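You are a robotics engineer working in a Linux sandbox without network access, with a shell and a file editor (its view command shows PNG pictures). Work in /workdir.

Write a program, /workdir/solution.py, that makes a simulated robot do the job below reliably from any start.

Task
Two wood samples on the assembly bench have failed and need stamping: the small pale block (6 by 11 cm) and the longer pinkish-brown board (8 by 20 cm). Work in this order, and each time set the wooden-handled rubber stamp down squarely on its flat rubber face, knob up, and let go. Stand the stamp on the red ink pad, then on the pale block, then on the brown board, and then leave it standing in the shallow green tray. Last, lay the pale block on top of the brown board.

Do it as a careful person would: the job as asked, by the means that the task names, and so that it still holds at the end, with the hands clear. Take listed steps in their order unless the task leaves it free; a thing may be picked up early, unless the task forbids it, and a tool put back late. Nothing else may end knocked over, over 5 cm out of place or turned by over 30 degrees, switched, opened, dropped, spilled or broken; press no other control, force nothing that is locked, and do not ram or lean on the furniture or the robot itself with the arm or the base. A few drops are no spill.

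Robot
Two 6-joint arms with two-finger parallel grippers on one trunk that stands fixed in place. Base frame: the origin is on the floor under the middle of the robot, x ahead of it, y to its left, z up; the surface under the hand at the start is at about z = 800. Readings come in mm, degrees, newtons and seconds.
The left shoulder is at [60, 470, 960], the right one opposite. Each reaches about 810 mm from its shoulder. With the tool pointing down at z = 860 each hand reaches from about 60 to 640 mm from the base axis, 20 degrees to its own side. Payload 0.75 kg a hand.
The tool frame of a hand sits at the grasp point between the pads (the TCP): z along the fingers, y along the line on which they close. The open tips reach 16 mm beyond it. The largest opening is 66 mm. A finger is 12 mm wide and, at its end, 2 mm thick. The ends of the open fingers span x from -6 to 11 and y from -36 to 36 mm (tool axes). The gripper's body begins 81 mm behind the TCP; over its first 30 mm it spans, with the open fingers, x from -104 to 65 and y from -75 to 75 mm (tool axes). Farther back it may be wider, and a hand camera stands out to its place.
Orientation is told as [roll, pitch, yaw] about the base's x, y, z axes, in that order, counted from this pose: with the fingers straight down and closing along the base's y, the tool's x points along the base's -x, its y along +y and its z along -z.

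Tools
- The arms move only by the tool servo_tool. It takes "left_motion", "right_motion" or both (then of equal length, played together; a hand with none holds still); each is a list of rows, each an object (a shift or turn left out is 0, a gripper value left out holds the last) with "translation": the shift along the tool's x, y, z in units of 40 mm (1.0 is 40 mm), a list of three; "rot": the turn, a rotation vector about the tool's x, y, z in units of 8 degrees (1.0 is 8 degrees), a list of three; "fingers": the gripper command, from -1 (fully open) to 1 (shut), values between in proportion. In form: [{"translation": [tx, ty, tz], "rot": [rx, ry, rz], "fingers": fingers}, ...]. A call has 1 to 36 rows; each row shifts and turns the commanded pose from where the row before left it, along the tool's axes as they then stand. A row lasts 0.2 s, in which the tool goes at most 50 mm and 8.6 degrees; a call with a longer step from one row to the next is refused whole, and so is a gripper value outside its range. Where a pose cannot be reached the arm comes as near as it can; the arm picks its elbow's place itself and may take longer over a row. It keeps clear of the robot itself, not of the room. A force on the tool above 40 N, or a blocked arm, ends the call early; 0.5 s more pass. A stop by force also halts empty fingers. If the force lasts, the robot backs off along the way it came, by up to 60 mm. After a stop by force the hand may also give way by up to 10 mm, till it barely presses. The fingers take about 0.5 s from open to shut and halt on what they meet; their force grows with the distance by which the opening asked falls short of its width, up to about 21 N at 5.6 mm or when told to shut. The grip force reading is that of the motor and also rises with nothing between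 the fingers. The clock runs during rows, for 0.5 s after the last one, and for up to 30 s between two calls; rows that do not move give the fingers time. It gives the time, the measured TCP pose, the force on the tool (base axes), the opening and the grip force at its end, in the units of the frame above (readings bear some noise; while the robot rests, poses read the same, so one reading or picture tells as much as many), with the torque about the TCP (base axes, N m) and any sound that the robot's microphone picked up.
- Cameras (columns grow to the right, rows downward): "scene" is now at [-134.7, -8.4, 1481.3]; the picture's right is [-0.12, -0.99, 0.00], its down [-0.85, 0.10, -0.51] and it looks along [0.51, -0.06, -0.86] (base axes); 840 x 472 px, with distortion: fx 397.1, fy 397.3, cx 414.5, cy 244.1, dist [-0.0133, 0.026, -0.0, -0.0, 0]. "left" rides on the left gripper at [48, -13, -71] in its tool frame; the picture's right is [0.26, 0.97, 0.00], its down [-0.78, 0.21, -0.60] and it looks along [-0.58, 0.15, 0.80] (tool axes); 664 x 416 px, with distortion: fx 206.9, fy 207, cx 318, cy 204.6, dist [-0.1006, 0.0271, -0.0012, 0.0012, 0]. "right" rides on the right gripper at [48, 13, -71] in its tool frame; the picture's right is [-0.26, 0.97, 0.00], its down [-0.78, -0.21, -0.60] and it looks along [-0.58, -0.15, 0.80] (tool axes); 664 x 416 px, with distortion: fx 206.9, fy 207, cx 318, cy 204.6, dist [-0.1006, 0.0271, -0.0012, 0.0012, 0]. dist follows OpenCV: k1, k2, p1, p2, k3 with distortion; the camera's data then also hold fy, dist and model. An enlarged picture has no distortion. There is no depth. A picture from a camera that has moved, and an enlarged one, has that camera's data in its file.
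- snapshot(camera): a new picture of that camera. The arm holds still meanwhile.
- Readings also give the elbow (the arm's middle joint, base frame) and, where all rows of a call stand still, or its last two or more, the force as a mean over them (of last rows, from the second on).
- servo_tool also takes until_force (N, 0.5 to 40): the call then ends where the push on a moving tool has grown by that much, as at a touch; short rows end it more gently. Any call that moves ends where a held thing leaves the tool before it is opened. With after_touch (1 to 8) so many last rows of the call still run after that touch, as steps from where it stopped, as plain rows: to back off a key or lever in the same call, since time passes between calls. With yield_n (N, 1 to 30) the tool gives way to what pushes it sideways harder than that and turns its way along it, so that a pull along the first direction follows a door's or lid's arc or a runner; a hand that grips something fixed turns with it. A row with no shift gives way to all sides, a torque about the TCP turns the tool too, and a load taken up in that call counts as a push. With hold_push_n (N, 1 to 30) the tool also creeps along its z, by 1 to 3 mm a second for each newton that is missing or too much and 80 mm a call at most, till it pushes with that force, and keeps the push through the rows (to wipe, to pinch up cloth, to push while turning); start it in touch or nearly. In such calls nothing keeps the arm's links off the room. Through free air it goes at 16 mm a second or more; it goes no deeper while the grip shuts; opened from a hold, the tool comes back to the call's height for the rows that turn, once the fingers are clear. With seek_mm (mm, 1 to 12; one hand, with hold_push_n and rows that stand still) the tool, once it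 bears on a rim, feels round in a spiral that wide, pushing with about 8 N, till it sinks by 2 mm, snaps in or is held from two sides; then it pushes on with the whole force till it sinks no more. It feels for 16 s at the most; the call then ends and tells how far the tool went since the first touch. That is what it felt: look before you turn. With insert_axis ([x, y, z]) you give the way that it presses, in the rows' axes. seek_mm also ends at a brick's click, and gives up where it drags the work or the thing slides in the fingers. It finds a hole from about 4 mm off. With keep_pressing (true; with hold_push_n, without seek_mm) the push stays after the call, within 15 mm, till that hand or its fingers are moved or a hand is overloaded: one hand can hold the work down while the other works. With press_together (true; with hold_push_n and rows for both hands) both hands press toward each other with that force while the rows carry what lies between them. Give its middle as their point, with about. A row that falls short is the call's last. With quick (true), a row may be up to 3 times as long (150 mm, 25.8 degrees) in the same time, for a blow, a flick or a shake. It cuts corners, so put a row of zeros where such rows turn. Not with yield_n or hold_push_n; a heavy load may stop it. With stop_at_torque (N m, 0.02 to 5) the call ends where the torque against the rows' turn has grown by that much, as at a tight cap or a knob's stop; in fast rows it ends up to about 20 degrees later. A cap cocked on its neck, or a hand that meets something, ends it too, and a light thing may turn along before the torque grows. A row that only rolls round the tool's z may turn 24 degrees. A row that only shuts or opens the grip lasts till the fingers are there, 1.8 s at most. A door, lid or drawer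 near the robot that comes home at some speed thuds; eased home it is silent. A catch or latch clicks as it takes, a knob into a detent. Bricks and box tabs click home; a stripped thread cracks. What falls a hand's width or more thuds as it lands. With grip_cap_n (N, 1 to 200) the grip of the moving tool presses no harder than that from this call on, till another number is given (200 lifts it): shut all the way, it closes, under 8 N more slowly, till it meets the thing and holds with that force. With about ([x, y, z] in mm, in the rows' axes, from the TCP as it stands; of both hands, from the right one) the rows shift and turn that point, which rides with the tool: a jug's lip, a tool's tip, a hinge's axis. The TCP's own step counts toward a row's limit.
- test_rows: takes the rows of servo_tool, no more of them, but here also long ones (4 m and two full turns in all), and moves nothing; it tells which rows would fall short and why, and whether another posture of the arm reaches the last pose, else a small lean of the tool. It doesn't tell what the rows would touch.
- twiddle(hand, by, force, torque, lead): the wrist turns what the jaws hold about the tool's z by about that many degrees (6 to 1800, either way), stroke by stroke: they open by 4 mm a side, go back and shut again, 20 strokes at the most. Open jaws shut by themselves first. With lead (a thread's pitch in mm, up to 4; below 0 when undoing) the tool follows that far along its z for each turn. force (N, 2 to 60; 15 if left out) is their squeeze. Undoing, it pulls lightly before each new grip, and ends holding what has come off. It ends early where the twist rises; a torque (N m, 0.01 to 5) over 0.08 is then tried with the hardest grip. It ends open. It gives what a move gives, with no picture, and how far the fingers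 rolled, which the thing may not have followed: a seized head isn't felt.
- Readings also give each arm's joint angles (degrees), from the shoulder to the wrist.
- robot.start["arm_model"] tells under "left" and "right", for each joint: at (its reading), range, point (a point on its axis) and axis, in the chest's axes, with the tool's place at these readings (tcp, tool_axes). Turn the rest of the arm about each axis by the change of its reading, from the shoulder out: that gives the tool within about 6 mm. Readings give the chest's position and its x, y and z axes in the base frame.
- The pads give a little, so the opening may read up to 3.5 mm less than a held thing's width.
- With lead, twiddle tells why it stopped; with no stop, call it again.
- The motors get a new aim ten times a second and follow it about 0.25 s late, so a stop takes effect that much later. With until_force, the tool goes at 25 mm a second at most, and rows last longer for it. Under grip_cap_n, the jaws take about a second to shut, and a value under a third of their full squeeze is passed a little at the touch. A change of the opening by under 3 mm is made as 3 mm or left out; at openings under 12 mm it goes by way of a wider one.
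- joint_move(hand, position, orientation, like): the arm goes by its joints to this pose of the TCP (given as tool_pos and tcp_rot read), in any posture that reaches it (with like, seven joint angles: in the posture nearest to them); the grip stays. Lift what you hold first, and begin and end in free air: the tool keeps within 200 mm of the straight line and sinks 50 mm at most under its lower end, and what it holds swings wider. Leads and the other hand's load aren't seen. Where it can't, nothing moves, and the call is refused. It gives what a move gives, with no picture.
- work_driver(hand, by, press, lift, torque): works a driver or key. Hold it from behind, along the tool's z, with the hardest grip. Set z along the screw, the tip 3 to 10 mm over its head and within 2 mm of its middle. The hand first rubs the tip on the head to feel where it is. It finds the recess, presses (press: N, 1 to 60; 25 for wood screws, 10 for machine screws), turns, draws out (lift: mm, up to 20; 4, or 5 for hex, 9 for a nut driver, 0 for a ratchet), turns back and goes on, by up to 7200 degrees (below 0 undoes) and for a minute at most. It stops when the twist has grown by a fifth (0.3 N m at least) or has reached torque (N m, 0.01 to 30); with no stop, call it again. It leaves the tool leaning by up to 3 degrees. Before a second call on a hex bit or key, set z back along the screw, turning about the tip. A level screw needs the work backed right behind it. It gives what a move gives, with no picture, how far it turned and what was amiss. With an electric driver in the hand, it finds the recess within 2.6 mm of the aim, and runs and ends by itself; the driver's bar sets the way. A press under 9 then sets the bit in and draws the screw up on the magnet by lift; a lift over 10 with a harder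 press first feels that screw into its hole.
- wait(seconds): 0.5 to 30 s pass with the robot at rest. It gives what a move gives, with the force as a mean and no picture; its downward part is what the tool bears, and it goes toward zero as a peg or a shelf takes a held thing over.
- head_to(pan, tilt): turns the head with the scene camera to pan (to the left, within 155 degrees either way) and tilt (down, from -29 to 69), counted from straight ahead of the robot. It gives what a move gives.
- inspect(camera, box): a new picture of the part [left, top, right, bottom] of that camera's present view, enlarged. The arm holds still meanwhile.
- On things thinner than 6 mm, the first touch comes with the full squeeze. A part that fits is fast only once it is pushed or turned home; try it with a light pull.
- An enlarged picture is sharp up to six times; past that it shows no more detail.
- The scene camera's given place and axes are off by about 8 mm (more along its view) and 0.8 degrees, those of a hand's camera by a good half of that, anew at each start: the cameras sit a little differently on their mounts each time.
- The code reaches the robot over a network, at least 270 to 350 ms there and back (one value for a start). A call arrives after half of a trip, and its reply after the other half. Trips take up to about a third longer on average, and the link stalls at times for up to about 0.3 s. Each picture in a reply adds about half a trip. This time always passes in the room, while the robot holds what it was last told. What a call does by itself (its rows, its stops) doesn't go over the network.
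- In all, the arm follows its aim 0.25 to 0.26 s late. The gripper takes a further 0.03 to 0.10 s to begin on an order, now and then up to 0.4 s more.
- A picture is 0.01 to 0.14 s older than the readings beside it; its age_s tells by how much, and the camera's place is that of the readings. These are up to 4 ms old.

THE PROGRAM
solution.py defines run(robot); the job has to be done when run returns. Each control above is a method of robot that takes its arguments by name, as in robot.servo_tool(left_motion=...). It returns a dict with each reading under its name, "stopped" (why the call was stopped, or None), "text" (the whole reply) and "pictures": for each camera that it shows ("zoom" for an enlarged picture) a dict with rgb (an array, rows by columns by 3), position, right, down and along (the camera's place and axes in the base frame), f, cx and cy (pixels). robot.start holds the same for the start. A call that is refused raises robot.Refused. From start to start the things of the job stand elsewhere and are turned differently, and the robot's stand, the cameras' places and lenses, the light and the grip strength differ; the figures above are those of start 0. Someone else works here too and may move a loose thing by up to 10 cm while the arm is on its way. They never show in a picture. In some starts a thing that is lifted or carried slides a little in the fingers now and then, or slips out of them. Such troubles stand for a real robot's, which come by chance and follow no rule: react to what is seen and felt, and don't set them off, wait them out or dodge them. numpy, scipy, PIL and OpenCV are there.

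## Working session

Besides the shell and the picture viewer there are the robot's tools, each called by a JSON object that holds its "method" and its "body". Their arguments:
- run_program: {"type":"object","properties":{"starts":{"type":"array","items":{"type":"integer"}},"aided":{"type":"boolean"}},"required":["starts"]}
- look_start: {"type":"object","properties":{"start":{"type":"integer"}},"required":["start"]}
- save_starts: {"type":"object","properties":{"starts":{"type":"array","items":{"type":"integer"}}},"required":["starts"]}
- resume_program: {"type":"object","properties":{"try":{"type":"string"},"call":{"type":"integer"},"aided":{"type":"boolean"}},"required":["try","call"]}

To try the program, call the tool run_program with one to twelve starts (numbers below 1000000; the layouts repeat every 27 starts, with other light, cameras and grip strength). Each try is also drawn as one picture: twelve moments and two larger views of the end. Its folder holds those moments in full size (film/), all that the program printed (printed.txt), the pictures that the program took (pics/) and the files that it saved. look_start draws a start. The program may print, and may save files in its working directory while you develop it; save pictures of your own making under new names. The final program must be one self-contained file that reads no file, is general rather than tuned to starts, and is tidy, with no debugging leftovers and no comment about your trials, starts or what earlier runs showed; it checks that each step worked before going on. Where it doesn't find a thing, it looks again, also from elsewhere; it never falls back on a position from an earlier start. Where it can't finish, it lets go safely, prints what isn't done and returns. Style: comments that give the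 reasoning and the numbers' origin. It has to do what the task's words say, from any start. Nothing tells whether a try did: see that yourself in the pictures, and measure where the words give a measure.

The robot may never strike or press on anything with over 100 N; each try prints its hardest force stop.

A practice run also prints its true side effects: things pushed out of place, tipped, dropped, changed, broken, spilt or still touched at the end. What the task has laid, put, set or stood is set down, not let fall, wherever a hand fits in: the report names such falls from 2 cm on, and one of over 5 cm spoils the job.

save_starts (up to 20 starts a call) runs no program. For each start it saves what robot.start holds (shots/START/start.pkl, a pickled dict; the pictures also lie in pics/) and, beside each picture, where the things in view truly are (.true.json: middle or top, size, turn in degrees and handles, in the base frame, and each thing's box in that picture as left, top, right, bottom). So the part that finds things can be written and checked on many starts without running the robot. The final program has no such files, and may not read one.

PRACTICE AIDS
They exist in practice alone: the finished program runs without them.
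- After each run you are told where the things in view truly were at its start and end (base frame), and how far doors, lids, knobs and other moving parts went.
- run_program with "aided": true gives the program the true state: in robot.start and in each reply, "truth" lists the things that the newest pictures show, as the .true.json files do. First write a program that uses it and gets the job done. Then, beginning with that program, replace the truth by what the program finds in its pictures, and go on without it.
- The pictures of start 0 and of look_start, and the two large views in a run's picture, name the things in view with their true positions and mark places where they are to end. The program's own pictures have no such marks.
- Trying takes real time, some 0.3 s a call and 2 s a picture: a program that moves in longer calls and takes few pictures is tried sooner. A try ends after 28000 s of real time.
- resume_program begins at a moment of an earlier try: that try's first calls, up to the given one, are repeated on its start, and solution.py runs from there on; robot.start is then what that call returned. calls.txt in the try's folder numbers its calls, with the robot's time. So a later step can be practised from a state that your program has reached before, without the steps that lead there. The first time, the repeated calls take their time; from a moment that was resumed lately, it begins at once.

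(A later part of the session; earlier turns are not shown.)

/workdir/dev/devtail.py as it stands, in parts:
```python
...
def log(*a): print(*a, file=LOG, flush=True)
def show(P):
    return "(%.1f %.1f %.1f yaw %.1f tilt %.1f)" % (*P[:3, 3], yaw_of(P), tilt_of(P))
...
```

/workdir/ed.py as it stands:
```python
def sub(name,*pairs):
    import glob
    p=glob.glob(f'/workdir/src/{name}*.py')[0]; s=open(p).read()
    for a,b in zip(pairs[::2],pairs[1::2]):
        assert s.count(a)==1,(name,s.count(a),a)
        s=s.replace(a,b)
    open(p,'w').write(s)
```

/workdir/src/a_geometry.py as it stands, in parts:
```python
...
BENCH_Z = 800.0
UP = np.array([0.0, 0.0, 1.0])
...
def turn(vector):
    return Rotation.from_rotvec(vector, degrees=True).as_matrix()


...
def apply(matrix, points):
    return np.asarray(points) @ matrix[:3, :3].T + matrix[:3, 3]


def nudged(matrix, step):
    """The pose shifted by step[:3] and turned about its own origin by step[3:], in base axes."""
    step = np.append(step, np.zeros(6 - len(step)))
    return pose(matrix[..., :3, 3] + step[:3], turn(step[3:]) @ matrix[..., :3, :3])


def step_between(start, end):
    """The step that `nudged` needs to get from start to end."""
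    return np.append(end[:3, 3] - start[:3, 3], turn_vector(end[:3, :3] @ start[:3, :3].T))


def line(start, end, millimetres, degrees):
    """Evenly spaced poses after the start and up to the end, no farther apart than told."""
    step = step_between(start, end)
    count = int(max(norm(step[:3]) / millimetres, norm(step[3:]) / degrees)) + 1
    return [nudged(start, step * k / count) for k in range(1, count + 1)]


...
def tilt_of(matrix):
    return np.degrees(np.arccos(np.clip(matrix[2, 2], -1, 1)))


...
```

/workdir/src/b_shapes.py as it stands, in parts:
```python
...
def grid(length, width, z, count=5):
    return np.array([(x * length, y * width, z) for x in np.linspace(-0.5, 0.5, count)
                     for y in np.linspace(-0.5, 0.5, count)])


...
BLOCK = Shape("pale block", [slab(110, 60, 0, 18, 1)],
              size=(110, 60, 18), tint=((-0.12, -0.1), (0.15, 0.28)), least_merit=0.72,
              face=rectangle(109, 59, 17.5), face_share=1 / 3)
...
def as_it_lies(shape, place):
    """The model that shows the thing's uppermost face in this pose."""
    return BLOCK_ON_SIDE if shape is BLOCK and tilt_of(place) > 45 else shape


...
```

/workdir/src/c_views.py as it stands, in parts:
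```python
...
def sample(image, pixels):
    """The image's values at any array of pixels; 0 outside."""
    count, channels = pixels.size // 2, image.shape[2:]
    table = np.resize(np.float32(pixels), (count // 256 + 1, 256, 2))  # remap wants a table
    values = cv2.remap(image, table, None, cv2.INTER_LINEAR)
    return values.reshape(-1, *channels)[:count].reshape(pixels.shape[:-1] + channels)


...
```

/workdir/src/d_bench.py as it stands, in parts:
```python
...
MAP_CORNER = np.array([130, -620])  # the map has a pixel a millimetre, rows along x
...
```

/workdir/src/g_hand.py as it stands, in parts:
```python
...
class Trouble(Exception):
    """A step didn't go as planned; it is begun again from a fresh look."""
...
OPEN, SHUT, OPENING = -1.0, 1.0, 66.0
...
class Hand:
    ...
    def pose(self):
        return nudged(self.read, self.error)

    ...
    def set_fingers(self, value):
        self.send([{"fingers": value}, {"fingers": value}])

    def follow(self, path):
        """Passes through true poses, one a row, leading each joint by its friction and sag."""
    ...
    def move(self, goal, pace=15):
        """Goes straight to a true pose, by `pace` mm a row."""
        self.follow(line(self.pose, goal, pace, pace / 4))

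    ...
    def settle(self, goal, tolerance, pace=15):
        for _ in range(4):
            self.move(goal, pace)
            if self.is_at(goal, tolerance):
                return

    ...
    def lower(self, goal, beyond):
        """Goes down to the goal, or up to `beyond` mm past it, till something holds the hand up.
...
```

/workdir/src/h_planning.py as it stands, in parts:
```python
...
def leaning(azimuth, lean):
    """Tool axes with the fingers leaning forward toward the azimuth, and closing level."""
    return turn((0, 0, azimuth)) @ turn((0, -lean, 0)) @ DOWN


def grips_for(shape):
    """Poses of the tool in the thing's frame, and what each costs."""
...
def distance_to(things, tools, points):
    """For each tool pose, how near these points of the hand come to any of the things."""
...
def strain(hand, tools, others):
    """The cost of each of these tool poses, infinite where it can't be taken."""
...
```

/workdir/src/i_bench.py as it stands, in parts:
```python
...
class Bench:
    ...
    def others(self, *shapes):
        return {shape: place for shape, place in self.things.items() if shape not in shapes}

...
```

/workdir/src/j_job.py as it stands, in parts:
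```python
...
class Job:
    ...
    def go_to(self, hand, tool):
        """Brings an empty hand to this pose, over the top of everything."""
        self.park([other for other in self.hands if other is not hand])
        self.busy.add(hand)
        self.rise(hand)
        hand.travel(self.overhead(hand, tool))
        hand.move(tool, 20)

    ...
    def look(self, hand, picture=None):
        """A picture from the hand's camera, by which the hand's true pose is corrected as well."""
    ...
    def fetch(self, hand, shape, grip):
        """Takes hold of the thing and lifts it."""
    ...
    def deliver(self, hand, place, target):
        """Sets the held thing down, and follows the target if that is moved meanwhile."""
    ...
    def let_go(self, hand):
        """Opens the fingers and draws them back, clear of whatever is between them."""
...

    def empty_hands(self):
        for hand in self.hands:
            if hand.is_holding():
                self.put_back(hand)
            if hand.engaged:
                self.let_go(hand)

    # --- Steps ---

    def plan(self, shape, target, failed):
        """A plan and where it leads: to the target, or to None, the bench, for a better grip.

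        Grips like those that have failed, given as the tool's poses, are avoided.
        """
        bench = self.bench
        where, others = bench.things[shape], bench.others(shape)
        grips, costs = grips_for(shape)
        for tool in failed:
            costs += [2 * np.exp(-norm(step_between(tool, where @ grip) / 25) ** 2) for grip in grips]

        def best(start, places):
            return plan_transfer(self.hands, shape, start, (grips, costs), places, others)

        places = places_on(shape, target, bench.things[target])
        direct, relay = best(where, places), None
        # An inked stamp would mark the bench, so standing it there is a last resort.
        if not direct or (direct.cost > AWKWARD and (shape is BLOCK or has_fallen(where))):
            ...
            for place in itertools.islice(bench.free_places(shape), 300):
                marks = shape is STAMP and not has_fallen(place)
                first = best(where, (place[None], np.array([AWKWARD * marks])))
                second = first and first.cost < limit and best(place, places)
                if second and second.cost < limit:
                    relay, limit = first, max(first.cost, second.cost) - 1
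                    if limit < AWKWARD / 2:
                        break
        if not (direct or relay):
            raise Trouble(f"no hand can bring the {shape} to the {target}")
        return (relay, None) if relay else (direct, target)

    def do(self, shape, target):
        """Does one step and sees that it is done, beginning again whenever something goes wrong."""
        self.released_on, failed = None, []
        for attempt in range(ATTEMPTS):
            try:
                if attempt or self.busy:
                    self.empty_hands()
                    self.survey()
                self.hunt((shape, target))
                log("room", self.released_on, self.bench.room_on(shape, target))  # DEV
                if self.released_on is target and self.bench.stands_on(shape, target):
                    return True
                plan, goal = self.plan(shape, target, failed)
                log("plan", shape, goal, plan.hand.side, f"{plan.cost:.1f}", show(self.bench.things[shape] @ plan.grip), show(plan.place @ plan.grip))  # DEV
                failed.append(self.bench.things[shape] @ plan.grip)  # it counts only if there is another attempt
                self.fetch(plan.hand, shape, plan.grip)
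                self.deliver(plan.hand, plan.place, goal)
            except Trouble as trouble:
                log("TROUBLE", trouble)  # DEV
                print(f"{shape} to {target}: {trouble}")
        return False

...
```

```bash
cd /workdir; cat src/g_hand.py src/h_planning.py
```

```text
# ---------------------------------------------------------------------------
# A hand: moving it accurately in spite of soft joints, and looking through its camera
# ---------------------------------------------------------------------------

class Trouble(Exception):
    """A step didn't go as planned; it is begun again from a fresh look."""


# Measured: a joint trails its command by this many degrees, whichever way it last turned.
FRICTION = np.array([0.1, 1.0, 0.5, 0.25, 0.3, 0.12])
OPEN, SHUT, OPENING = -1.0, 1.0, 66.0
# How far a hand may be from where it is read, and how much that changes with a new posture.
UNLOCATED = np.repeat((15, 4), 3)
DRIFT = np.repeat((6, 1.7), 3)

# One finger in tool axes, with y counted from its pad: the corners of its tip's outline as the
# hand's camera sees it, and a hull round all of it.
FINGERTIP = np.array([(14.1, 13.4, -12), (8.65, 0.3, 16.5), (-1.2, -0.1, 15.5), (-11, 2.6, -12)])
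FINGER_HULL = np.array([(9, 0, 17), (-2, 0, 16), (25, 0, -35), (25, 30, -40), (22, 50, -55),
                        (-40, 0, -75), (-40, 80, -75), (20, 80, -75), (20, 0, -75)])
# The gripper's body as the robot's data give it, with the camera.
BODY = np.vstack([grid(169, 150, -81, 6) + (-19.5, 0, 0), grid(169, 150, -111, 3) + (-19.5, 0, 0),
                  [(66, y, -56) for y in (-35, 0, 35)]])
BALL = unit(np.array(list(itertools.product((-1, 0, 1), repeat=3))))


def both_fingers(points, width):
    return [(points + (0, width / 2, 0)) * (1, side, 1) for side in (-1, 1)]


def fingertip_edges(width):
    points, directions = [], []
    for corners in both_fingers(FINGERTIP, width):
        for start, end, count in zip(corners, corners[1:], (14, 8, 14)):
            points += [start + share * (end - start) for share in np.linspace(0.15, 0.85, count)]
            directions += [unit(end - start)] * count
    return np.array(points), np.array(directions)


class Hand:
    def __init__(self, robot, side):
        self.robot, self.side = robot, side
        self.arm = Arm(robot.start, side)
        self.note(robot.start)
        self.aim = self.read  # the commanded pose, which rows are counted from
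        self.heading = np.zeros(6)  # the way that each joint last turned
        self.sag = np.zeros(6)  # what else each joint lacks of its command
        self.error = np.zeros(6)  # the step from the pose as read to the true one
        self.located = None  # the joints' angles at which that was last measured
        self.given_mount = inverse(self.read) @ View(robot.start["pictures"][side]).pose
        self.mount = self.given_mount  # the camera in the tool's frame
        self.mount_support = 0.7  # of the fit that gave the mount; a poorer one is no better than none
        self.held, self.grip = None, None  # the thing in the fingers, and the tool's pose in its frame
        self.engaged = False  # whether the fingers may be round or beside a thing

    @property
    def pose(self):
        return nudged(self.read, self.error)

    def note(self, reply):
        axes = Rotation.from_euler("xyz", reply[f"{self.side}_tcp_rot"], degrees=True).as_matrix()
        self.read = pose(reply[f"{self.side}_tool_pos"], axes @ DOWN)
        self.width = reply[f"{self.side}_gripper_width"]
        self.elbow = np.array(reply[f"{self.side}_elbow"])

    def hulls(self):
        """Convex parts that hold the whole arm, whose links are up to 10 cm thick."""
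        wrist = self.arm.shoulder + self.arm.stretch(self.pose)
        shoulder, elbow, wrist = (joint + 55 * BALL for joint in (self.arm.shoulder, self.elbow, wrist))
        return [np.vstack([shoulder, elbow]), np.vstack([elbow, wrist]), np.vstack([wrist, apply(self.pose, BODY)]),
                *[apply(self.pose, hull) for hull in both_fingers(FINGER_HULL, self.width)]]

    def doubt(self, angles):
        """How far the error may be from the last one measured, in this posture."""
        if self.located is None:
            return UNLOCATED
        return DRIFT * min(1, 0.2 + norm(angles - self.located) / 130)

    def angles(self, tools):
        return self.arm.angles(nudged(np.asarray(tools), -self.error))

    def send(self, rows):
        try:
            reply = self.robot.servo_tool(**{f"{self.side}_motion": rows})
        except self.robot.Refused as refusal:
            raise Trouble(f"the {self.side} arm refused a move: {refusal}") from refusal
        self.note(reply)
        if reply["stopped"]:
            self.aim, self.heading, self.sag = self.read, np.zeros(6), np.zeros(6)
            raise Trouble(f"the {self.side} arm stopped: {reply['stopped']}")

    def is_holding(self):
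        # The knob is 32 mm wide, the neck 14 and the block 60; the pads give by up to 3.5.
        low, high = (10, 34) if self.held is STAMP else (55, 62)
        return self.held is not None and low < self.width < high

    def check_hold(self):
        if not self.is_holding():
            raise Trouble(f"the {self.held} isn't in the fingers")

    def set_fingers(self, value):
        self.send([{"fingers": value}, {"fingers": value}])

    def follow(self, path):
        """Passes through true poses, one a row, leading each joint by its friction and sag."""
        for first in range(0, len(path), 12):  # the sag changes with the reach, so it is taken anew
            angles = self.angles([self.pose, *path[first:first + 12]])
            rounding = step_between(self.arm.tools(self.arm.angles(self.aim))[0], self.aim)
            commands, aims = [], [self.aim]
            for before, after in zip(angles, angles[1:]):
                # Under 0.1 degrees, about a millimetre, isn't worth taking up all the slack for.
                self.heading = np.clip(self.heading + (after - before) / 0.05, -1, 1)
                commands.append(after + self.sag + self.heading * FRICTION)
            for command in nudged(self.arm.tools(np.array(commands)), rounding):
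                aims += line(aims[-1], command, 48, 8.2)  # a row takes 50 mm and 8.6 degrees
            self.send([{"translation": (step[:3, 3] / 40).tolist(), "rot": (turn_vector(step[:3, :3]) / 8).tolist()}
                       for step in inverse(aims[:-1]) @ aims[1:]])
            self.aim = aims[-1]
            self.sag = self.arm.angles(self.aim)[0] - self.arm.angles(self.read)[0] - self.heading * FRICTION
            log("   move", self.side, len(aims) - 1, "miss", step_between(self.pose, path[first:first + 12][-1]), "head", self.heading, "sag", self.sag)  # DEV

    def move(self, goal, pace=15):
        """Goes straight to a true pose, by `pace` mm a row."""
        self.follow(line(self.pose, goal, pace, pace / 4))

    def is_at(self, goal, tolerance):
        """Whether the hand is within the tolerance (mm along the tool's x, y, z) and 2 degrees."""
        miss = step_between(self.pose, goal)
        return np.all(np.abs(miss[:3] @ goal[:3, :3]) < tolerance) and norm(miss[3:]) < 2

    def settle(self, goal, tolerance, pace=15):
        for _ in range(4):
            self.move(goal, pace)
            if self.is_at(goal, tolerance):
                return

    def travel(self, goal):
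        """Goes to a distant pose in free air, turning the wrist the way round that its joints allow."""
        start, end = self.angles([self.pose, goal])
        count = int(max(norm(goal[:3, 3] - self.pose[:3, 3]) / 30, np.abs(end - start).max() / 6)) + 2
        path = nudged(self.arm.tools(np.linspace(start, end, count)), self.error)
        path[:, :3, 3] = np.linspace(self.pose[:3, 3], goal[:3, 3], count)
        self.follow(path[1:])

    def lower(self, goal, beyond):
        """Goes down to the goal, or up to `beyond` mm past it, till something holds the hand up.

        The force reading is mostly friction, so a touch is told by the hand's staying behind.
        Returns how far above the goal the hand ends.
        """
        behind, stalls, free_sag = 0, 0, self.sag
        for _ in range(20):
            height = self.pose[2, 3] - goal[2, 3]
            step = min(height + beyond, max(3, height / 2))
            # 4 mm behind is a push of 4 to 12 N. Short of the goal, a joint may just stick for a step.
            if step < 1 or (behind > 4 if height < 3 else behind > 10 and stalls > 1):
                break
            self.move(nudged(goal, (height - step) * UP), 4)
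            lag = self.pose[2, 3] - goal[2, 3] - (height - step)
            log(f"   lower {self.pose[2, 3] - goal[2, 3]:.1f} behind {behind + lag:.1f}")  # DEV
            if lag < step / 2:
                behind, stalls, free_sag = 0, 0, self.sag
            else:
                behind, stalls = behind + lag, stalls + 1
        if behind > 2:  # take the push off, or the hand would spring when the fingers open
            self.sag, self.heading = free_sag, np.zeros(6)
            self.follow([self.pose])
            self.sag = free_sag
        return self.pose[2, 3] - goal[2, 3]

    def view(self, picture=None):
        """What the camera shows, from where it is believed to be, with the fingers masked."""
        view = View(picture or self.robot.snapshot(camera=self.side)["pictures"][self.side])
        read = view.pose @ inverse(self.given_mount)
        if picture is None:
            self.read = read
        tool = nudged(read, self.error)
        view.pose = tool @ self.mount
        view.clear = view.without([apply(tool, hull) for hull in both_fingers(FINGER_HULL, self.width)])
        return view

    def find_mount(self):
        """Corrects the camera's place on the hand, by where the fingertips show in its picture."""
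        view = View(self.robot.snapshot(camera=self.side)["pictures"][self.side])
        view.pose = self.given_mount
        edges = fingertip_edges(self.width)
        # The camera is said to be about 4 mm off, and more along its view; four times that is covered.
        spread = np.array([4, 4, 5, 0.3, 0.3, 0.3])
        shifts = itertools.product(range(-15, 16, 5), range(-15, 16, 5), range(-24, 25, 12))
        fits = [fit_edges(view, lambda eye: edges, pose(view.pose[:3, :3] @ shift), spread, (16, 10, 6, 4, 3, 3))
                for shift in shifts]
        # Most of the good fits are the same one, and their median drops the rest.
        support = max(fit.support for fit in fits)
        steps = [step_between(np.eye(4), fit.pose) for fit in fits if fit.support > support - 0.03]
        log("mount", self.side, np.median(steps, axis=0), len(steps), round(support, 2))  # DEV
        if support > self.mount_support:
            self.mount = inverse(nudged(np.eye(4), np.median(steps, axis=0))) @ self.given_mount
            self.mount_support, self.located = support, None


# ---------------------------------------------------------------------------
# Planning a transfer: which hand, how it holds the thing and how it sets it down
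# ---------------------------------------------------------------------------

CARRY_Z = BENCH_Z + 46  # underside of a carried thing: 15 mm over the board and the tray's rim
BACK_OFF = 60  # from here the fingers are clear of the knob and the camera sees all round it

# Points on the open fingers in tool axes.
FINGERS = np.vstack(both_fingers(np.array([(-6, 3, 16), (11, 3, 16), (-12, 13, -12), (14, 13, -12),
                                           (-25, 42, -45), (25, 42, -45)]), OPENING))


def leaning(azimuth, lean):
    """Tool axes with the fingers leaning forward toward the azimuth, and closing level."""
    return turn((0, 0, azimuth)) @ turn((0, -lean, 0)) @ DOWN


def grips_for(shape):
    """Poses of the tool in the thing's frame, and what each costs."""
    grips = []
    if shape is STAMP:
        # The knob is round and widest 59 mm up, so the pads' middle can meet it from any side.
        # A lean adds reach, and 25 degrees give the camera its best view of the foot.
        # The steep ones also suit a fallen stamp, and are shallower so that the tips miss the bench.
        for azimuth, lean in itertools.product(range(0, 360, 15), (5, 15, 25, 35, 43, 50, 56, 62, -50, -60)):
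            grips.append((pose((0, 0, 59), leaning(azimuth, lean)) @ pose((-3, 0, -4 if abs(lean) < 50 else -7)),
                          ((lean - 25) / 25) ** 2))
        # These, on the knob or the neck, serve only to lay a fallen stamp down in a better way.
        for azimuth, sign, (height, lean) in itertools.product(
                (90, 270), (1, -1), ((59, 80), (59, 100), (59, 118), (59, 132), (32, 60), (32, 80), (32, 100))):
            grips.append((pose((0, 0, height), leaning(azimuth, sign * lean)) @ pose((-3, 0, -7)), 5.0))
    else:
        # The block fits between the fingers only across its width. Their tips stay 3 mm over its
        # underside, or 8 where it leans on something.
        for azimuth, lean, along, tips in itertools.product((0, 180), range(-30, 50, 10), range(-24, 25, 12), (3, 8)):
            grip = pose((along, 0, 0), leaning(azimuth, lean)) @ pose((-3, 0, -9))
            grips.append((nudged(grip, (tips - apply(grip, FINGERS)[:, 2].min()) * UP),
                          ((lean - 10) / 20) ** 2 + (along / 15) ** 2 + tips - 3))
    return [np.array(column) for column in zip(*grips)]


def room_left(shape, target, place):
    """How far inside the target's standing room the thing's foot is, at a place in the target's frame."""
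    foot = apply(place, rectangle(*shape.size[:2], 0))
    return np.min(target.size[:2] / 2 - np.abs(foot[:, :2]))


def places_on(shape, target, where):
    """Poses in which the thing stands well within the target, and what each costs."""
    places = []
    for along, yaw in itertools.product((-30, -10, 0, 10, 30), range(0, 360, 6)):
        place = upright(along, 0, target.size[2], yaw)
        askew = abs((yaw + 90) % 180 - 90)
        if room_left(shape, target, place) > 4.5 and askew in (0, 6, 12, 18, 30, 48, 66, 90):
            places.append((where @ place, np.sqrt(askew / 6) + askew / 30 + abs(along) / 10))
    return [np.array(column) for column in zip(*places)]


def distance_to(things, tools, points):
    """For each tool pose, how near these points of the hand come to any of the things."""
    nearest = np.full(len(tools), 100.0)
    for shape, place in things.items():
        local = inverse(place) @ tools
        local = points @ local[:, :3, :3].transpose(0, 2, 1) + local[:, None, :3, 3]
        for low, high in shape.boxes:
            nearest = np.minimum(nearest, norm(local - np.clip(local, low, high)).min(1))
    return nearest


def penalty(value, easy, limit):
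    """0 on the easy side, rising to 6 at the limit, and infinite beyond."""
    share = np.maximum((value - easy) / (limit - easy), 0)
    return np.where(share > 1, np.inf, 6 * share ** 2)


def strain(hand, tools, others):
    """The cost of each of these tool poses, infinite where it can't be taken."""
    angles = hand.angles(tools)
    # The arm is straight at 606 mm; near that, friction reads as a force that stops it.
    cost = penalty(norm(hand.arm.stretch(nudged(tools, -hand.error))), 510, 580)
    cost += penalty(angles[:, 4], 40, 12)  # a straight wrist must spin to follow a small turn
    cost += penalty(np.abs(angles[:, 3]), 0, 150) + (angles[:, 5] / 150) ** 2
    cost += penalty(np.minimum(angles - hand.arm.limits[:, 0], hand.arm.limits[:, 1] - angles).min(1), 20, 5)
    able = np.isfinite(cost)
    tools = tools[able]
    body, tips = ((tools[:, 2, :3] @ points.T).min(1) + tools[:, 2, 3] - BENCH_Z for points in (BODY, FINGERS))
    cost[able] += (penalty(body, 45, 18)  # the pad's lid and a pencil lie about as high as 17 mm
                   + penalty(tips, 3, 0) + penalty(distance_to(others, tools, BODY), 25, 6)
                   + penalty(distance_to(others, tools, FINGERS), 8, 1) / 2)
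    return cost


def carried(shape, grip, tool):
    """The tool's pose, raised or lowered till the thing in it is at carrying height."""
    return nudged(tool, (CARRY_Z - apply(tool @ inverse(grip), shape.corners)[:, 2].min()) * UP)


def route(hand, shape, grip, start, end, others):
    """Tool poses that carry the thing from over the start to over the end, or None.

    The way is straight, or bowed as little as it takes to pass the standing stamp.
    """
    start, end = carried(shape, grip, start), carried(shape, grip, end)
    straight = [start] + line(start, end, 15, 4)
    sideways = unit(np.cross(UP, end[:3, 3] - start[:3, 3]))
    underside = apply(inverse(grip), grid(*shape.size[:2], 0))
    for bow in (0, 40, -40, 80, -80, 130, -130):
        path = np.array([carried(shape, grip, nudged(tool, bow * np.sin(angle) * sideways))
                         for tool, angle in zip(straight, np.linspace(0, np.pi, len(straight)))])
        if (np.isfinite(strain(hand, path, others)).all() and distance_to(others, path, underside).min() > 12
                and np.abs(np.diff(hand.angles(path), axis=0)).max() < 20):
            return path
    return None


Plan = namedtuple("Plan", "hand grip place cost")


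def plan_transfer(hands, shape, where, grips, places, others):
    """The cheapest way to bring the thing from where it is to one of the places, or None."""
    (grips, grip_costs), (places, place_costs) = grips, places
    options = []
    for hand in hands:
        costs = grip_costs + strain(hand, where @ grips, others)
        able = np.flatnonzero(np.isfinite(costs))
        if len(able):
            puts = (places[:, None] @ grips[able]).reshape(-1, 4, 4)
            costs = strain(hand, puts, others).reshape(len(places), -1) + costs[able] + place_costs[:, None]
            options += [Plan(hand, grips[able[j]], places[i], costs[i, j]) for i, j in np.argwhere(costs < np.inf)]
    for plan in sorted(options, key=lambda option: option.cost)[:40]:
        if route(plan.hand, shape, plan.grip, where @ plan.grip, plan.place @ plan.grip, others) is not None:
            return plan
    return None
```

```bash
cd /workdir; cat src/i_bench.py; cat dev/hook_edge.py; cat build.sh; cat ed.py; cat dev/devtail.py
```

```text
# ---------------------------------------------------------------------------
# What stands where on the bench
# ---------------------------------------------------------------------------

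# How far a pose may differ from a guess: (x, y, z) in mm, then turns about them in degrees.
FLAT = np.array([10, 10, 0.01, 0.01, 0.01, 8])
NEARLY_FLAT = np.array([10, 10, 1.5, 0.7, 0.7, 8])
ANY_HEIGHT = np.array([15, 15, 15, 1, 1, 8])
ANY_WAY = np.array([8, 8, 8, 15, 15, 15])


def tipped(about_x, about_y):
    """The block tipped by these angles, with its middle over the origin and its lowest corner at z = 0."""
    place = pose(axes=turn((about_x, about_y, 0))) @ pose(-BLOCK.corners.mean(0))
    return nudged(place, -apply(place, BLOCK.corners)[:, 2].min() * UP)


# How things may lie after a slip, with their middles over the origin. The stamp falls on its knob
# and a long side of its foot. The block may lean on an edge, squarely or with a corner, or tip off
# it and stand on a narrow side.
FALLEN = pose((0, 39, 15), turn((89, 0, 0)))
LEANS = ((14, 0), (0, 13), (20, 8), (20, -8), (30, 0), (42, 0), (60, 0), (75, 0))
MISHAPS = {STAMP: [(FALLEN, FLAT), (FALLEN, ANY_WAY)],
           BLOCK: [(tipped(*lean), ANY_WAY) for lean in LEANS] + [(tipped(90, 0), FLAT)]}


def has_fallen(place):
    return tilt_of(place) > 60


def top_of(shape, place):
    return apply(place, shape.corners)[:, 2].max()


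class Bench:
    def __init__(self, robot):
        self.robot = robot
        self.things = {}  # shape: pose
        self.lost = {}  # shape: where it was before it went missing
        self.map = None
        self.camera = None  # the scene camera's true pose
        self.correction = np.zeros(6)  # the step from its given pose to that

    def others(self, *shapes):
        return {shape: place for shape, place in self.things.items() if shape not in shapes}

    # --- The scene camera ---

    def enlarged(self, middle):
        """A picture, enlarged about four times, round a direction given as slopes to the camera's axis."""
        lens = self.robot.start["pictures"]["scene"]
        box = (middle + np.outer((-1, 1), (0.28, 0.157))) * lens["f"] + (lens["cx"], lens["cy"])
        return self.robot.inspect(camera="scene", box=box.ravel().round().tolist())["pictures"]["zoom"]

    def corrected(self, picture):
        view = View(picture)
        self.camera = view.pose = nudged(view.pose, self.correction)
        return view

    def overview(self):
        """Six enlarged pictures joined into one of the whole work area."""
        focal, size = 1500.0, (2460, 920)
        joined = np.zeros((*size[::-1], 3), np.uint8)
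        for tile in map(self.enlarged, itertools.product((-0.54, 0, 0.54), (-0.15, 0.15))):
            scale = focal / tile["f"]
            mapping = [[scale, 0, size[0] / 2 - scale * tile["cx"]], [0, scale, size[1] / 2 - scale * tile["cy"]]]
            cv2.warpAffine(tile["rgb"], np.array(mapping), size, joined, borderMode=cv2.BORDER_TRANSPARENT)
        return self.corrected(dict(tile, rgb=joined, f=focal, cx=size[0] / 2, cy=size[1] / 2))

    def closeup(self, shape):
        ray = apply(inverse(self.camera), self.things[shape][:3, 3])
        return self.corrected(self.enlarged(np.clip(ray[:2] / ray[2], (-0.7, -0.4), (0.7, 0.4))))

    # --- Finding things ---

    def lowered(self, shape, points):
        """The points, each put on the bench or on what the thing would stand on there."""
        points = points * (1, 1, 0) + BENCH_Z * UP
        for other, place in self.others(shape, STAMP).items():
            if shape in CARRIED:
                inside = np.all(np.abs(apply(inverse(place), points)[:, :2]) < other.size[:2] / 2, axis=1)
                points[inside, 2] = np.maximum(points[inside, 2], place[2, 3] + other.size[2])
        return points

    def fit(self, view, shape, guess, spread, slack=5):
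        """The fit of a thing that rests within about slack mm of the guess; higher ones may hide it."""
        tilted = tilt_of(guess) > 4
        if not tilted:
            guess = upright(*self.lowered(shape, guess[None, :3, 3])[0], yaw_of(guess))
        higher = {other: place for other, place in self.others(shape).items()
                  if top_of(other, place) > top_of(shape, guess) + 5}
        finder = Finder(view, view.without(bodies(higher)))
        return likeliest(shape, finder.refine(shape, guess, spread, slack),
                         [finder.refine(shape, guess, ANY_WAY, slack)] if tilted else [])

    def search(self, view, shape, spread, near, radius):
        """The best fit of a thing within the radius of a point, whatever it rests on."""
        finder = Finder(view, view.without(bodies(self.others(*SHAPES[:SHAPES.index(shape) + 1]))))
        spots = np.float64(bench_points(*WORK_AREA, 4).reshape(-1, 3))
        spots = self.lowered(shape, spots[norm(spots - near) < radius])
        return likeliest(shape, finder.search(shape, spots, np.eye(4), spread),
                         (finder.search(shape, spots, *mishap) for mishap in MISHAPS.get(shape, [])))

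    def find(self, view, shape, spread):
        """Looks for the thing where it last was, then round there, then wherever it may be; True if found."""
        last = self.lost[shape] = self.things.pop(shape, self.lost.get(shape))
        fit = Fit(np.eye(4), 0.0, 0.0)
        if last is not None:
            fit = self.fit(view, shape, last, spread)
            if fit.seen > 0.25 and norm(fit.pose[:3, 3] - last[:3, 3]) < 5:
                fit = fit._replace(seen=1.0)  # just where it was, what is hidden isn't held against it
            if merit(fit) < SURE:  # things are moved by 10 cm at most
                fit = max(fit, self.search(view, shape, spread, last[:3, 3], 130), key=merit)
        if merit(fit) < shape.least_merit and (last is None or shape in CARRIED):
            fit = self.search(view, shape, spread, 0, np.inf)
        log("survey", shape, show(fit.pose), f"{fit.support:.2f} {fit.seen:.2f}")  # DEV
        if merit(fit) >= shape.least_merit:
            self.things[shape] = fit.pose
        return shape in self.things

    def find_all(self, view, spread=FLAT):
        """Finds the things from the top down, so that what stands on each is known and can be masked."""
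        for shape in reversed(SHAPES):
            self.find(view, shape, spread)
        dump(view, self.things)  # DEV
        self.map = BenchMap(view, view.without(bodies(self.things), 6))

    # --- Where the cameras truly are ---

    def locate(self, view, spread):
        """Corrects a hand's view by the bench's grain; returns the mask of the bare bench, or None."""
        guess = view.pose
        # The things' masks fit only once the camera's pose is about right, so it takes two goes.
        for _ in range(2):
            before, mask = view.pose, view.without(bodies(self.things))
            if not self.map.locate(view, mask, guess, spread):
                return None
            if np.all(np.abs(step_between(before, view.pose)) < (3, 3, 3, 1, 1, 1)):
                break
        return mask

    def level(self, view, hand_views):
        """Corrects the scene camera's tilt and height, which are given about 1 degree and 1 cm off.

        A tilt skews the map, so that no pose of a hand's camera can match it; the height follows
        from how large the two wood samples look.
        """
        matches = [(other.pose, *self.map.match(other, mask, 5, 16))
                   for other in hand_views if (mask := self.locate(other, UNLOCATED)) is not None]

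        def misses(values):
            gaps = [values[:2] / 0.8]
            for (camera, rays, mapped, weights), step in zip(matches, values[2:].reshape(-1, 6)):
                camera = nudged(camera, step)
                gap = (on_bench(camera[:3, 3], rays @ camera[:3, :3].T)
                       - on_bench(view.eye, (mapped - view.eye) @ turn((*values[:2], 0)).T))
                gaps.append(np.einsum("nij,nj->ni", weights, gap).ravel())
            return np.concatenate(gaps)

        tilt = least_squares(misses, np.zeros(2 + 6 * len(matches)), loss="cauchy").x[:2]
        given, view.pose = view.pose, nudged(view.pose, (0, 0, 0, *tilt, 0))
        finder, heights = Finder(view, view.clear), []
        for shape in set(SAMPLES) & set(self.things):
            guess = upright(*apply(view.pose @ inverse(given), self.things[shape][:3, 3]), yaw_of(self.things[shape]))
            heights.append(finder.fit(shape, guess, ANY_HEIGHT * (1, 1, 1, 0, 0, 1), 3).pose[2, 3] - BENCH_Z)
        view.pose = nudged(view.pose, -np.mean(heights or 0) * UP)
        self.correction = step_between(given, view.pose)
        self.things, self.lost = {}, {}  # they were placed by the uncorrected camera
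        log("level", len(matches), self.correction, heights)  # DEV

    # --- Places ---

    def free_places(self, shape):
        """Poses for the thing on bare bench or where it is now, the nearest first."""
        where = self.things[shape]
        spots = np.vstack([where[:3, 3] * (1, 1, 0) + BENCH_Z * UP,
                           bench_points((280, -260), (540, 340), 50).reshape(-1, 3)])
        spots = spots[np.argsort(norm(spots - where[:3, 3]))]
        rests = [FALLEN, np.eye(4)] if has_fallen(where) else [np.eye(4)]
        for spot, rest, yaw in itertools.product(spots, rests, range(0, 360, 30)):
            place = upright(*spot, yaw)
            foot = grid(*np.ptp(apply(rest, shape.corners)[:, :2], axis=0) + 30, 0, 9)
            points = apply(place, foot)
            bare = sample(np.uint8(self.map.bare), (points[:, :2] - MAP_CORNER)[:, ::-1]) > 0
            own = distance_to({shape: where}, pose(points), np.zeros((1, 3))) < 25
            if (bare | own).mean() > 0.95 and distance_to(self.others(shape), place[None], foot)[0] > 5:
                yield place @ rest

    def room_on(self, shape, target):
        """How far inside the target's rim the thing stands; below 0 if it doesn't stand flat on it."""
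        place = inverse(self.things[target]) @ self.things[shape]
        if tilt_of(place) > 5 or abs(place[2, 3] - target.size[2]) > 8:
            return -np.inf
        return room_left(shape, target, place)

    def stands_on(self, shape, target):
        return shape in self.things and target in self.things and self.room_on(shape, target) > -2

# test hook: drop the block on its way, where it is partly over the board
_carry, DONE = Job.carry, set()
def carry(self, hand, place):
    rng = np.random.default_rng(int(abs(self.robot.start["left_tool_pos"][0]) * 10))
    if hand.held is BLOCK and "lean" not in DONE and place[2, 3] > BENCH_Z + 20:
        DONE.add("lean")
        path = route(hand, BLOCK, hand.grip, hand.pose, place @ hand.grip, self.bench.others(BLOCK))
        if path is not None:
            fine = [p for a, b in zip(path, path[1:]) for p in line(a, b, 2, 1)]
            B = inverse(self.bench.things[BOARD]); want = rng.uniform(2, 30)
            out = [norm(np.maximum(np.abs((B @ p @ inverse(hand.grip))[:2, 3]) - (100, 40), 0)) for p in fine]
            k = int(np.argmin(np.abs(np.array(out) - want)))
            hand.follow(fine[:k + 1][::-7][::-1]); hand.set_fingers(OPEN)
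            log("HOOK lean", round(out[k]), show(B @ hand.pose @ inverse(hand.grip))); hand.check_hold()
    _carry(self, hand, place)
Job.carry = carry
STEPS[:] = STEPS[3:]
#!/bin/bash
# build.sh dev|final
cd /workdir
if [ "$1" = final ]; then cat src/*.py | grep -v '# DEV$' > solution.py; else cat src/*.py dev/devtail.py > solution.py; fi
python3 -m py_compile solution.py && wc -l solution.py
def sub(name,*pairs):
    import glob
    p=glob.glob(f'/workdir/src/{name}*.py')[0]; s=open(p).read()
    for a,b in zip(pairs[::2],pairs[1::2]):
        assert s.count(a)==1,(name,s.count(a),a)
        s=s.replace(a,b)
    open(p,'w').write(s)

import json, time
np.set_printoptions(precision=1, suppress=True, linewidth=200)
LOG = open("log.txt", "w")
def log(*a): print(*a, file=LOG, flush=True)
def show(P):
    return "(%.1f %.1f %.1f yaw %.1f tilt %.1f)" % (*P[:3, 3], yaw_of(P), tilt_of(P))
DUMPS = [0]
def dump(view, things):
    k = {664: 1.5, 2460: 0.8}.get(view.rgb.shape[1], 996 / view.rgb.shape[1])
    im = cv2.resize(view.rgb, None, fx=k, fy=k, interpolation=cv2.INTER_CUBIC)
    m = cv2.resize(view.clear, im.shape[1::-1], interpolation=cv2.INTER_NEAREST)
    cv2.drawContours(im, cv2.findContours(m, cv2.RETR_LIST, cv2.CHAIN_APPROX_NONE)[0], -1, (0, 255, 0), 1)
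    for shape, P in things.items():
        pts, _ = outline(shape, apply(inverse(P), view.eye), 100)
        for u in view.project(apply(P, pts)):
            if np.all(np.abs(u) < 3000): cv2.circle(im, tuple(np.int32((u + .5) * k)), 1, (0, 60, 255), -1)
    DUMPS[0] += 1
    cv2.putText(im, str(DUMPS[0]), (10, 40), 0, 1.2, (255, 255, 0), 2)
    cv2.imwrite("d%02d.jpg" % DUMPS[0], im[..., ::-1], [cv2.IMWRITE_JPEG_QUALITY, 75]); log("  dump", DUMPS[0])
class Logged:
    def __init__(self, robot):
        self.robot, self.start = robot, robot.start
        self.Refused = getattr(robot, "Refused", Exception)
        self.file = None if type(robot).__name__ == "Replay" else open("replies.txt", "w")
        self.save("start", robot.start)
    def save(self, name, r):
        r = dict(r, pictures={c: dict(p, rgb=None) for c, p in r.get("pictures", {}).items()}, text=r["text"][:200] if r.get("stopped") else "")
        if self.file: print(json.dumps((name, r), default=lambda a: np.asarray(a).tolist()), file=self.file, flush=True)
    def __getattr__(self, name):
        def call(**k):
            r = getattr(self.robot, name)(**k); self.save(name, r)
            for side in ("left", "right"):
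                if side + "_motion" in k and norm(np.array(r[side + "_ft_force"])) > 25: log("   FORCE", r[side + "_ft_force"])
            return r
        return call
ATTEMPTS = 6
```

```bash
cd /workdir; cat > /tmp/e.py <<'EOF'
from ed import sub
sub('h_', '''        # underside, or 8 where it leans on something.
''', '''        # underside, or 8 where they need the room beside another thing.
''',
'''            return plan
    return None
''', '''            return plan
    return None


def plan_drag(hands, spot, way, others):
    """The hand, and the tool's pose, that best put the shut fingertips on the spot and draw them along the way."""
    tools = np.array([pose(spot, leaning(azimuth, lean)) @ pose((-4, 0, -16))
                      for azimuth, lean in itertools.product(range(0, 360, 15), (0, 15, 30, 45))])
    costs = np.array([strain(hand, tools, others) + strain(hand, nudged(tools, way), others) for hand in hands])
    if not np.isfinite(costs.min()):
        raise Trouble(f"no hand can get at the {BLOCK}")
    side, index = np.unravel_index(costs.argmin(), costs.shape)
    return hands[side], tools[index]
''')
sub('i_', '''    def free_places(self, shape):
''', '''    def is_bare(self, shape, points):
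        """Whether each point is on bench that would be bare without this thing."""
        bare = sample(np.uint8(self.map.bare), (points[:, :2] - MAP_CORNER)[:, ::-1]) > 0
        return bare | (distance_to({shape: self.things[shape]}, pose(points), np.zeros((1, 3))) < 25)

    def way_out(self, shape, length):
        """The shift that gains the thing the most room, of those that don't lead to the bench's front edge."""
        foot = apply(self.things[shape], grid(*shape.size[:2], 0, 9)) * (1, 1, 0) + BENCH_Z * UP

        def room(way):
            distances = distance_to(self.others(shape), pose(foot + way), np.zeros((1, 3)))
            return np.mean(np.sqrt(distances) * self.is_bare(shape, foot + way))

        ways = [turn((0, 0, yaw)) @ (length, 0, 0) for yaw in range(0, 360, 15)]
        return max((way for way in ways if way[0] > -1 or (foot + way)[:, 0].min() > FRONT_X), key=room)

    def free_places(self, shape):
''',
'''            points = apply(place, foot)
            bare = sample(np.uint8(self.map.bare), (points[:, :2] - MAP_CORNER)[:, ::-1]) > 0
            own = distance_to({shape: where}, pose(points), np.zeros((1, 3))) < 25
            if (bare | own).mean() > 0.95 and distance_to(self.others(shape), place[None], foot)[0] > 5:
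''', '''            if (self.is_bare(shape, apply(place, foot)).mean() > 0.95
                    and distance_to(self.others(shape), place[None], foot)[0] > 5):
''',
'''ANY_WAY = np.array([8, 8, 8, 15, 15, 15])
''', '''ANY_WAY = np.array([8, 8, 8, 15, 15, 15])
FRONT_X = 240  # the bench's front edge is no farther ahead than this
''')
sub('j_', '''    # --- Steps ---
''', '''    def drag_clear(self):
        """Draws the block 35 mm into the open, with the shut fingertips pressed on its top.

        That takes it off an edge that it leans on, tips it off a narrow side, or makes room for a finger.
        """
        where, way = self.bench.things[BLOCK], self.bench.way_out(BLOCK, 35)
        spot = apply(where, as_it_lies(BLOCK, where).swatch).mean(0) + 8 * UP  # as high as the top may truly be
        hand, tool = plan_drag(self.hands, spot, way, self.bench.others(BLOCK))
        log("drag", hand.side, show(where), way, show(tool))  # DEV
        self.go_to(hand, nudged(tool, 40 * UP))
        self.look(hand)
        hand.engaged = True
        hand.set_fingers(SHUT)
        hand.settle(nudged(tool, 5 * UP), 3, 10)
        hand.lower(tool, spot[2] - BENCH_Z - BLOCK.size[2] + 6)
        log("  touched", step_between(tool, hand.pose))  # DEV
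        hand.move(nudged(hand.pose, way - 4 * UP), 4)
        log("  dragged", step_between(tool, hand.pose))  # DEV
        hand.move(nudged(hand.pose, 40 * UP), 8)
        self.let_go(hand)

    # --- Steps ---
''',
'''        """A plan and where it leads: to the target, or to None, the bench, for a better grip.
''', '''        """A plan, if there is any, and where it leads: to the target, or to None, the bench, for a better grip.
''',
'''        grips, costs = grips_for(shape)
        for tool in failed:
''', '''        if shape is BLOCK and tilt_of(where) > 8:  # a finger would land on it, or on what it leans on
            return None, None
        grips, costs = grips_for(shape)
        for tool in failed:
''',
'''        if not (direct or relay):
            raise Trouble(f"no hand can bring the {shape} to the {target}")
''', '',
'''                log("plan", shape, goal, plan.hand.side, f"{plan.cost:.1f}", show(self.bench.things[shape] @ plan.grip), show(plan.place @ plan.grip))  # DEV
                failed.append(self.bench.things[shape] @ plan.grip)  # it counts only if there is another attempt
                self.fetch(plan.hand, shape, plan.grip)
                self.deliver(plan.hand, plan.place, goal)
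''', '''                if plan:
                    log("plan", shape, goal, plan.hand.side, f"{plan.cost:.1f}", show(self.bench.things[shape] @ plan.grip), show(plan.place @ plan.grip))  # DEV
                    failed.append(self.bench.things[shape] @ plan.grip)  # it counts only if there is another attempt
                    self.fetch(plan.hand, shape, plan.grip)
                    self.deliver(plan.hand, plan.place, goal)
                elif shape is BLOCK:
                    self.drag_clear()
                else:
                    raise Trouble(f"no hand can bring the {shape} to the {target}")
''')
print("ok")
EOF
PYTHONPATH=/workdir python3 /tmp/e.py; sed -i 's/^ATTEMPTS = 6/ATTEMPTS = 8/' dev/devtail.py; ./build.sh dev; cat /tmp/b2.py; ls runs | tail -12
```

```text
ok
1610 solution.py
exec(open('/workdir/dev/mos.py').read())
ims=[]
for run in sys.argv[2:]:
    v,T=ms('e'+run); b=Bench(None); b.things=dict(T); P=b.things.pop(BLOCK); t=time.time()
    finder = Finder(v, v.without(bodies({STAMP:T[STAMP]})))
    spots = np.float64(bench_points(*WORK_AREA, 4).reshape(-1, 3)); spots = b.lowered(BLOCK, spots[norm(spots - P[:3,3]) < 130])
    fits=[finder.search(BLOCK,spots,*m) for m in [(np.eye(4),FLAT)]+MISHAPS[BLOCK]]
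    print(run,'%.0fs'%(time.time()-t),' '.join('%.2f/%.0f/%.0f'%(merit(f),tilt_of(f.pose),apply(f.pose,BLOCK.corners)[:,2].min()-800) for f in fits))
    f=likeliest(BLOCK,fits[0],fits[1:]); print('    ',apply(f.pose,[0,0,9]),tilt_of(f.pose),merit(f),flush=True)
    ims.append(diag(v,as_it_lies(BLOCK,f.pose),f.pose))
sheet(ims,5,sys.argv[1])
022_start3067
022_start3072
023_start4001
023_start4002
023_start4003
023_start4004
023_start4005
023_start4006
023_start4007
023_start4008
023_start4009
023_start4010
```

```bash
cd /workdir; cat > /tmp/e.py <<'EOF'
from ed import sub
sub('j_', '''        hand.move(nudged(hand.pose, way - 4 * UP), 4)
''', '''        pressed = nudged(hand.pose, -4 * UP)
        hand.follow([pressed] + line(pressed, nudged(pressed, way), 4, 1))
''')
print("ok")
EOF
PYTHONPATH=/workdir python3 /tmp/e.py; ./build.sh dev; cat dev/mos.py | head -60; ls /tmp/ms | head -50
```

```text
ok
1611 solution.py
# mosaics of the surveys of a run, with the logged corrections and poses
import re
exec(open('/workdir/dev/crop.py').read())
NAMES={s.name:s for s in SHAPES}
def pic(f):
    return dict(json.load(open(f[:-3]+'json')),rgb=cv2.imread(f)[...,::-1].copy())
def surveys(run):
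    txt=open(f'/workdir/runs/{run}/log.txt').read()
    corr=np.array(re.search(r'level \d \[([^\]]*)\]',txt).group(1).split(),float)
    found=[]; cur={}
    for l in txt.splitlines():
        m=re.match(r'survey (.*) \((\S+) (\S+) (\S+) yaw (\S+) tilt (\S+)\)',l)
        if m:
            cur[NAMES[m.group(1)]]=upright(*map(float,m.groups()[1:5]))
            if m.group(1)=='green tray' and len(cur)==5: found.append(cur); cur={}
    F=sorted([f for f in glob.glob(f'/workdir/runs/{run}/pics/*.png')],key=lambda f:int(os.path.basename(f).split('_')[0]))
    views=[]; i=0
    while i<len(F):
        if len(F[i:i+6])==6 and all('zoom' in f for f in F[i:i+6]) and not (i+6<len(F) and 'zoom' in F[i+6] and json.load(open(F[i][:-3]+'json'))['cy']!=json.load(open(F[i+2][:-3]+'json'))['cy']):
            b=Bench(None); b.correction=corr; it=iter(F[i:i+6]); b.enlarged=lambda m:pic(next(it))
            views.append(b.overview()); i+=6
        else: i+=1
    return list(zip(views,found[1:]))
def ms(name):
    p,T=pickle.load(open(f'/tmp/ms/{name}.pkl','rb')); return View(p),{NAMES[k]:P for k,P in T.items()}
if __name__=='__main__' and sys.argv[0].endswith('mos.py'):
    os.makedirs('/tmp/ms',exist_ok=True)
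    for run in sys.argv[1:]:
        for n,(v,T) in enumerate(surveys(run)):
            pickle.dump((dict(rgb=v.rgb,position=v.eye,right=v.pose[:3,0],down=v.pose[:3,1],along=v.pose[:3,2],f=v.focal[0],cx=v.centre[0],cy=v.centre[1]),{s.name:P for s,P in T.items()}),open(f'/tmp/ms/{run[-3:]}_{n}.pkl','wb'))
def hviews(s):
    for d in pickle.load(open(f'/tmp/hv/{s}.pkl','rb')):
        P=d['pose']; v=View(dict(rgb=d['rgb'],position=P[:3,3],right=P[:3,0],down=P[:3,1],along=P[:3,2],f=d['focal'][0],fy=d['focal'][1],cx=d['centre'][0],cy=d['centre'][1],dist=d['dist'])); v.clear=d['clear']
        yield d['kind'],NAMES[d['shape']],v,{NAMES[k]:P for k,P in d['things'].items()}
def cut(v,P,h=130):
    c=np.int32(v.project(P[:3,3]+P[:3,2]*40))-h
    return View(dict(rgb=v.rgb[c[1]:c[1]+2*h,c[0]:c[0]+2*h],position=v.eye,right=v.pose[:3,0],down=v.pose[:3,1],along=v.pose[:3,2],f=1500.,cx=v.centre[0]-c[0],cy=v.centre[1]-c[1]))
106_0.pkl
106_1.pkl
106_2.pkl
106_3.pkl
106_4.pkl
106_5.pkl
106_6.pkl
107_0.pkl
107_1.pkl
107_2.pkl
107_3.pkl
107_4.pkl
107_5.pkl
107_6.pkl
108_g4.pkl
109_f.pkl
110_f.pkl
110_g1.pkl
110_g3.pkl
111_f.pkl
111_g4.pkl
112_g1.pkl
112_g2.pkl
127_0.pkl
127_1.pkl
127_2.pkl
127_3.pkl
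127_4.pkl
127_5.pkl
127_6.pkl
128_0.pkl
128_1.pkl
128_2.pkl
128_3.pkl
128_4.pkl
128_5.pkl
128_6.pkl
e4001.pkl
e4002.pkl
e4003.pkl
e4004.pkl
e4005.pkl
e4007.pkl
e4008.pkl
e4009.pkl
e4010.pkl
```

```bash
cd /workdir; cat dev/crop.py | head -30; cat dev/replay.py | head -40; head -c 600 runs/023_start4003/replies.txt
```

```text
exec(open('/workdir/dev/common.py').read())
def mview(s,n):
    D=pickle.load(open(f'/tmp/ds/{s}.pkl','rb'))[n]; P=D['pose']
    v=View(dict(rgb=cv2.imread(f'/tmp/ds/{s}_{n:02d}.png')[...,::-1],position=P[:3,3],right=P[:3,0],down=P[:3,1],along=P[:3,2],f=1500.,cx=1230,cy=460))
    return v,{sh:upright(*D['things'][sh.name][:4]) for sh in SHAPES}
def crop(v,P,items=(),w=220,h=160,scale=1.5):
    c=np.int32(v.project(P[:3,3]+(0,0,15))); im=draw(v,items,scale); im=np.pad(im,((400,400),(400,400),(0,0)))
    return im[int((c[1]-h)*scale)+400:int((c[1]-h)*scale)+400+int(2*h*scale),int((c[0]-w)*scale)+400:int((c[0]-w)*scale)+400+int(2*w*scale)]
def sheet(ims,cols,f='/tmp/m.png'):
    ims=list(ims)+[np.zeros_like(ims[0])]*(-len(ims)%cols)
    cv2.imwrite(f,np.vstack([np.hstack(ims[i:i+cols]) for i in range(0,len(ims),cols)])[...,::-1])
def diag(v,shape,P,w=150,h=110,scale=2,mask=None):
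    pts,dirs=outline(shape,apply(inverse(P),v.eye),200); pts=apply(P,pts); px=v.project(pts); n=v.normals(pts,dirs@P[:3,:3].T)
    off,st=v.edges_near(px,n,3); ra=v.runs_across(px+off[:,None]*n,n)
    c=np.int32(v.project(P[:3,3]+(0,0,shape.corners[:,2].max()/2))); im=np.pad(v.rgb,((300,300),(300,300),(0,0)))[c[1]-h+300:c[1]+h+300,c[0]-w+300:c[0]+w+300]
    im=cv2.resize(im,None,fx=scale,fy=scale,interpolation=cv2.INTER_CUBIC)
    for u,o,s,r,k in zip(px,off,st,ra,n):
        col=(255,255,0) if s<=EDGE_STRENGTH else (255,0,0) if abs(o)>=1.5 else (255,0,255) if not r else (0,80,255)
        a=np.int32((u-c+(w,h)+.5)*scale); cv2.circle(im,tuple(a),1 if col[0]==0 else 2,col,-1)
    return im
import sys,pickle,os,runpy
def load(d):
    import json; out=[(n,{},r) for n,r in map(json.loads,open(f'/workdir/runs/{d}/replies.txt'))]
    import glob; from PIL import Image; import numpy as np
    files=sorted(glob.glob(f'/workdir/runs/{d}/pics/*.png'),key=lambda f:int(os.path.basename(f).split('_')[0])); rd=lambda f:np.array(Image.open(f).convert('RGB'))
    for c,p in out[0][2]['pictures'].items(): p['rgb']=rd(f'/workdir/runs/{d}/pics/000_{c}.png')
    files=[f for f in files if not os.path.basename(f).startswith('000')]
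    for n,k,r in out[1:]:
        for c,p in r['pictures'].items():
            f=files.pop(0); assert f.endswith(c+'.png'),(f,c); p['rgb']=rd(f)
    return out
class Replay:
    replay=True
    class Refused(Exception): pass
    def __init__(s,L): s.L=L; s.start=L[0][2]; s.i=0
    def __getattr__(s,name):
        def call(**k):
            s.i+=1
            if s.i>=len(s.L) or s.L[s.i][0]!=name: print('REPLAY ENDS at',s.i,name); sys.exit()
            return s.L[s.i][2]
        return call
if __name__=='__main__':
    L=load(sys.argv[1]); d='/tmp/rp/'+sys.argv[1][-3:]; os.makedirs(d,exist_ok=True); os.chdir(d)
    runpy.run_path('/workdir/solution.py')['run'](Replay(L))
["start", {"stopped": null, "text": "", "clock": 0.0, "left_tool_pos": [366.9, 425.7, 1075.6], "left_tcp_rot": [0.1, 0.6, -0.1], "left_ft_force": [0.3, 0.4, -0.5], "left_wrist_torque": [0.0, 0.05, -0.01], "left_gripper_width": 66.0, "left_grip_force": 0.0, "left_joint angles": [8.2, -9.0, 0.0, 97.1, 0.0, 92.5, 8.1], "left_elbow": [71.9, 468.1, 1266.2], "right_tool_pos": [396.0, -469.1, 1036.5], "right_tcp_rot": [0.1, 0.5, -0.1], "right_ft_force": [0.0, -0.2, -0.5], "right_wrist_torque": [0.04, 0.03, 0.04], "right_gripper_width": 66.0, "right_grip_force": 0.1, "right_joint angles": [0.1, -3.9, 
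```

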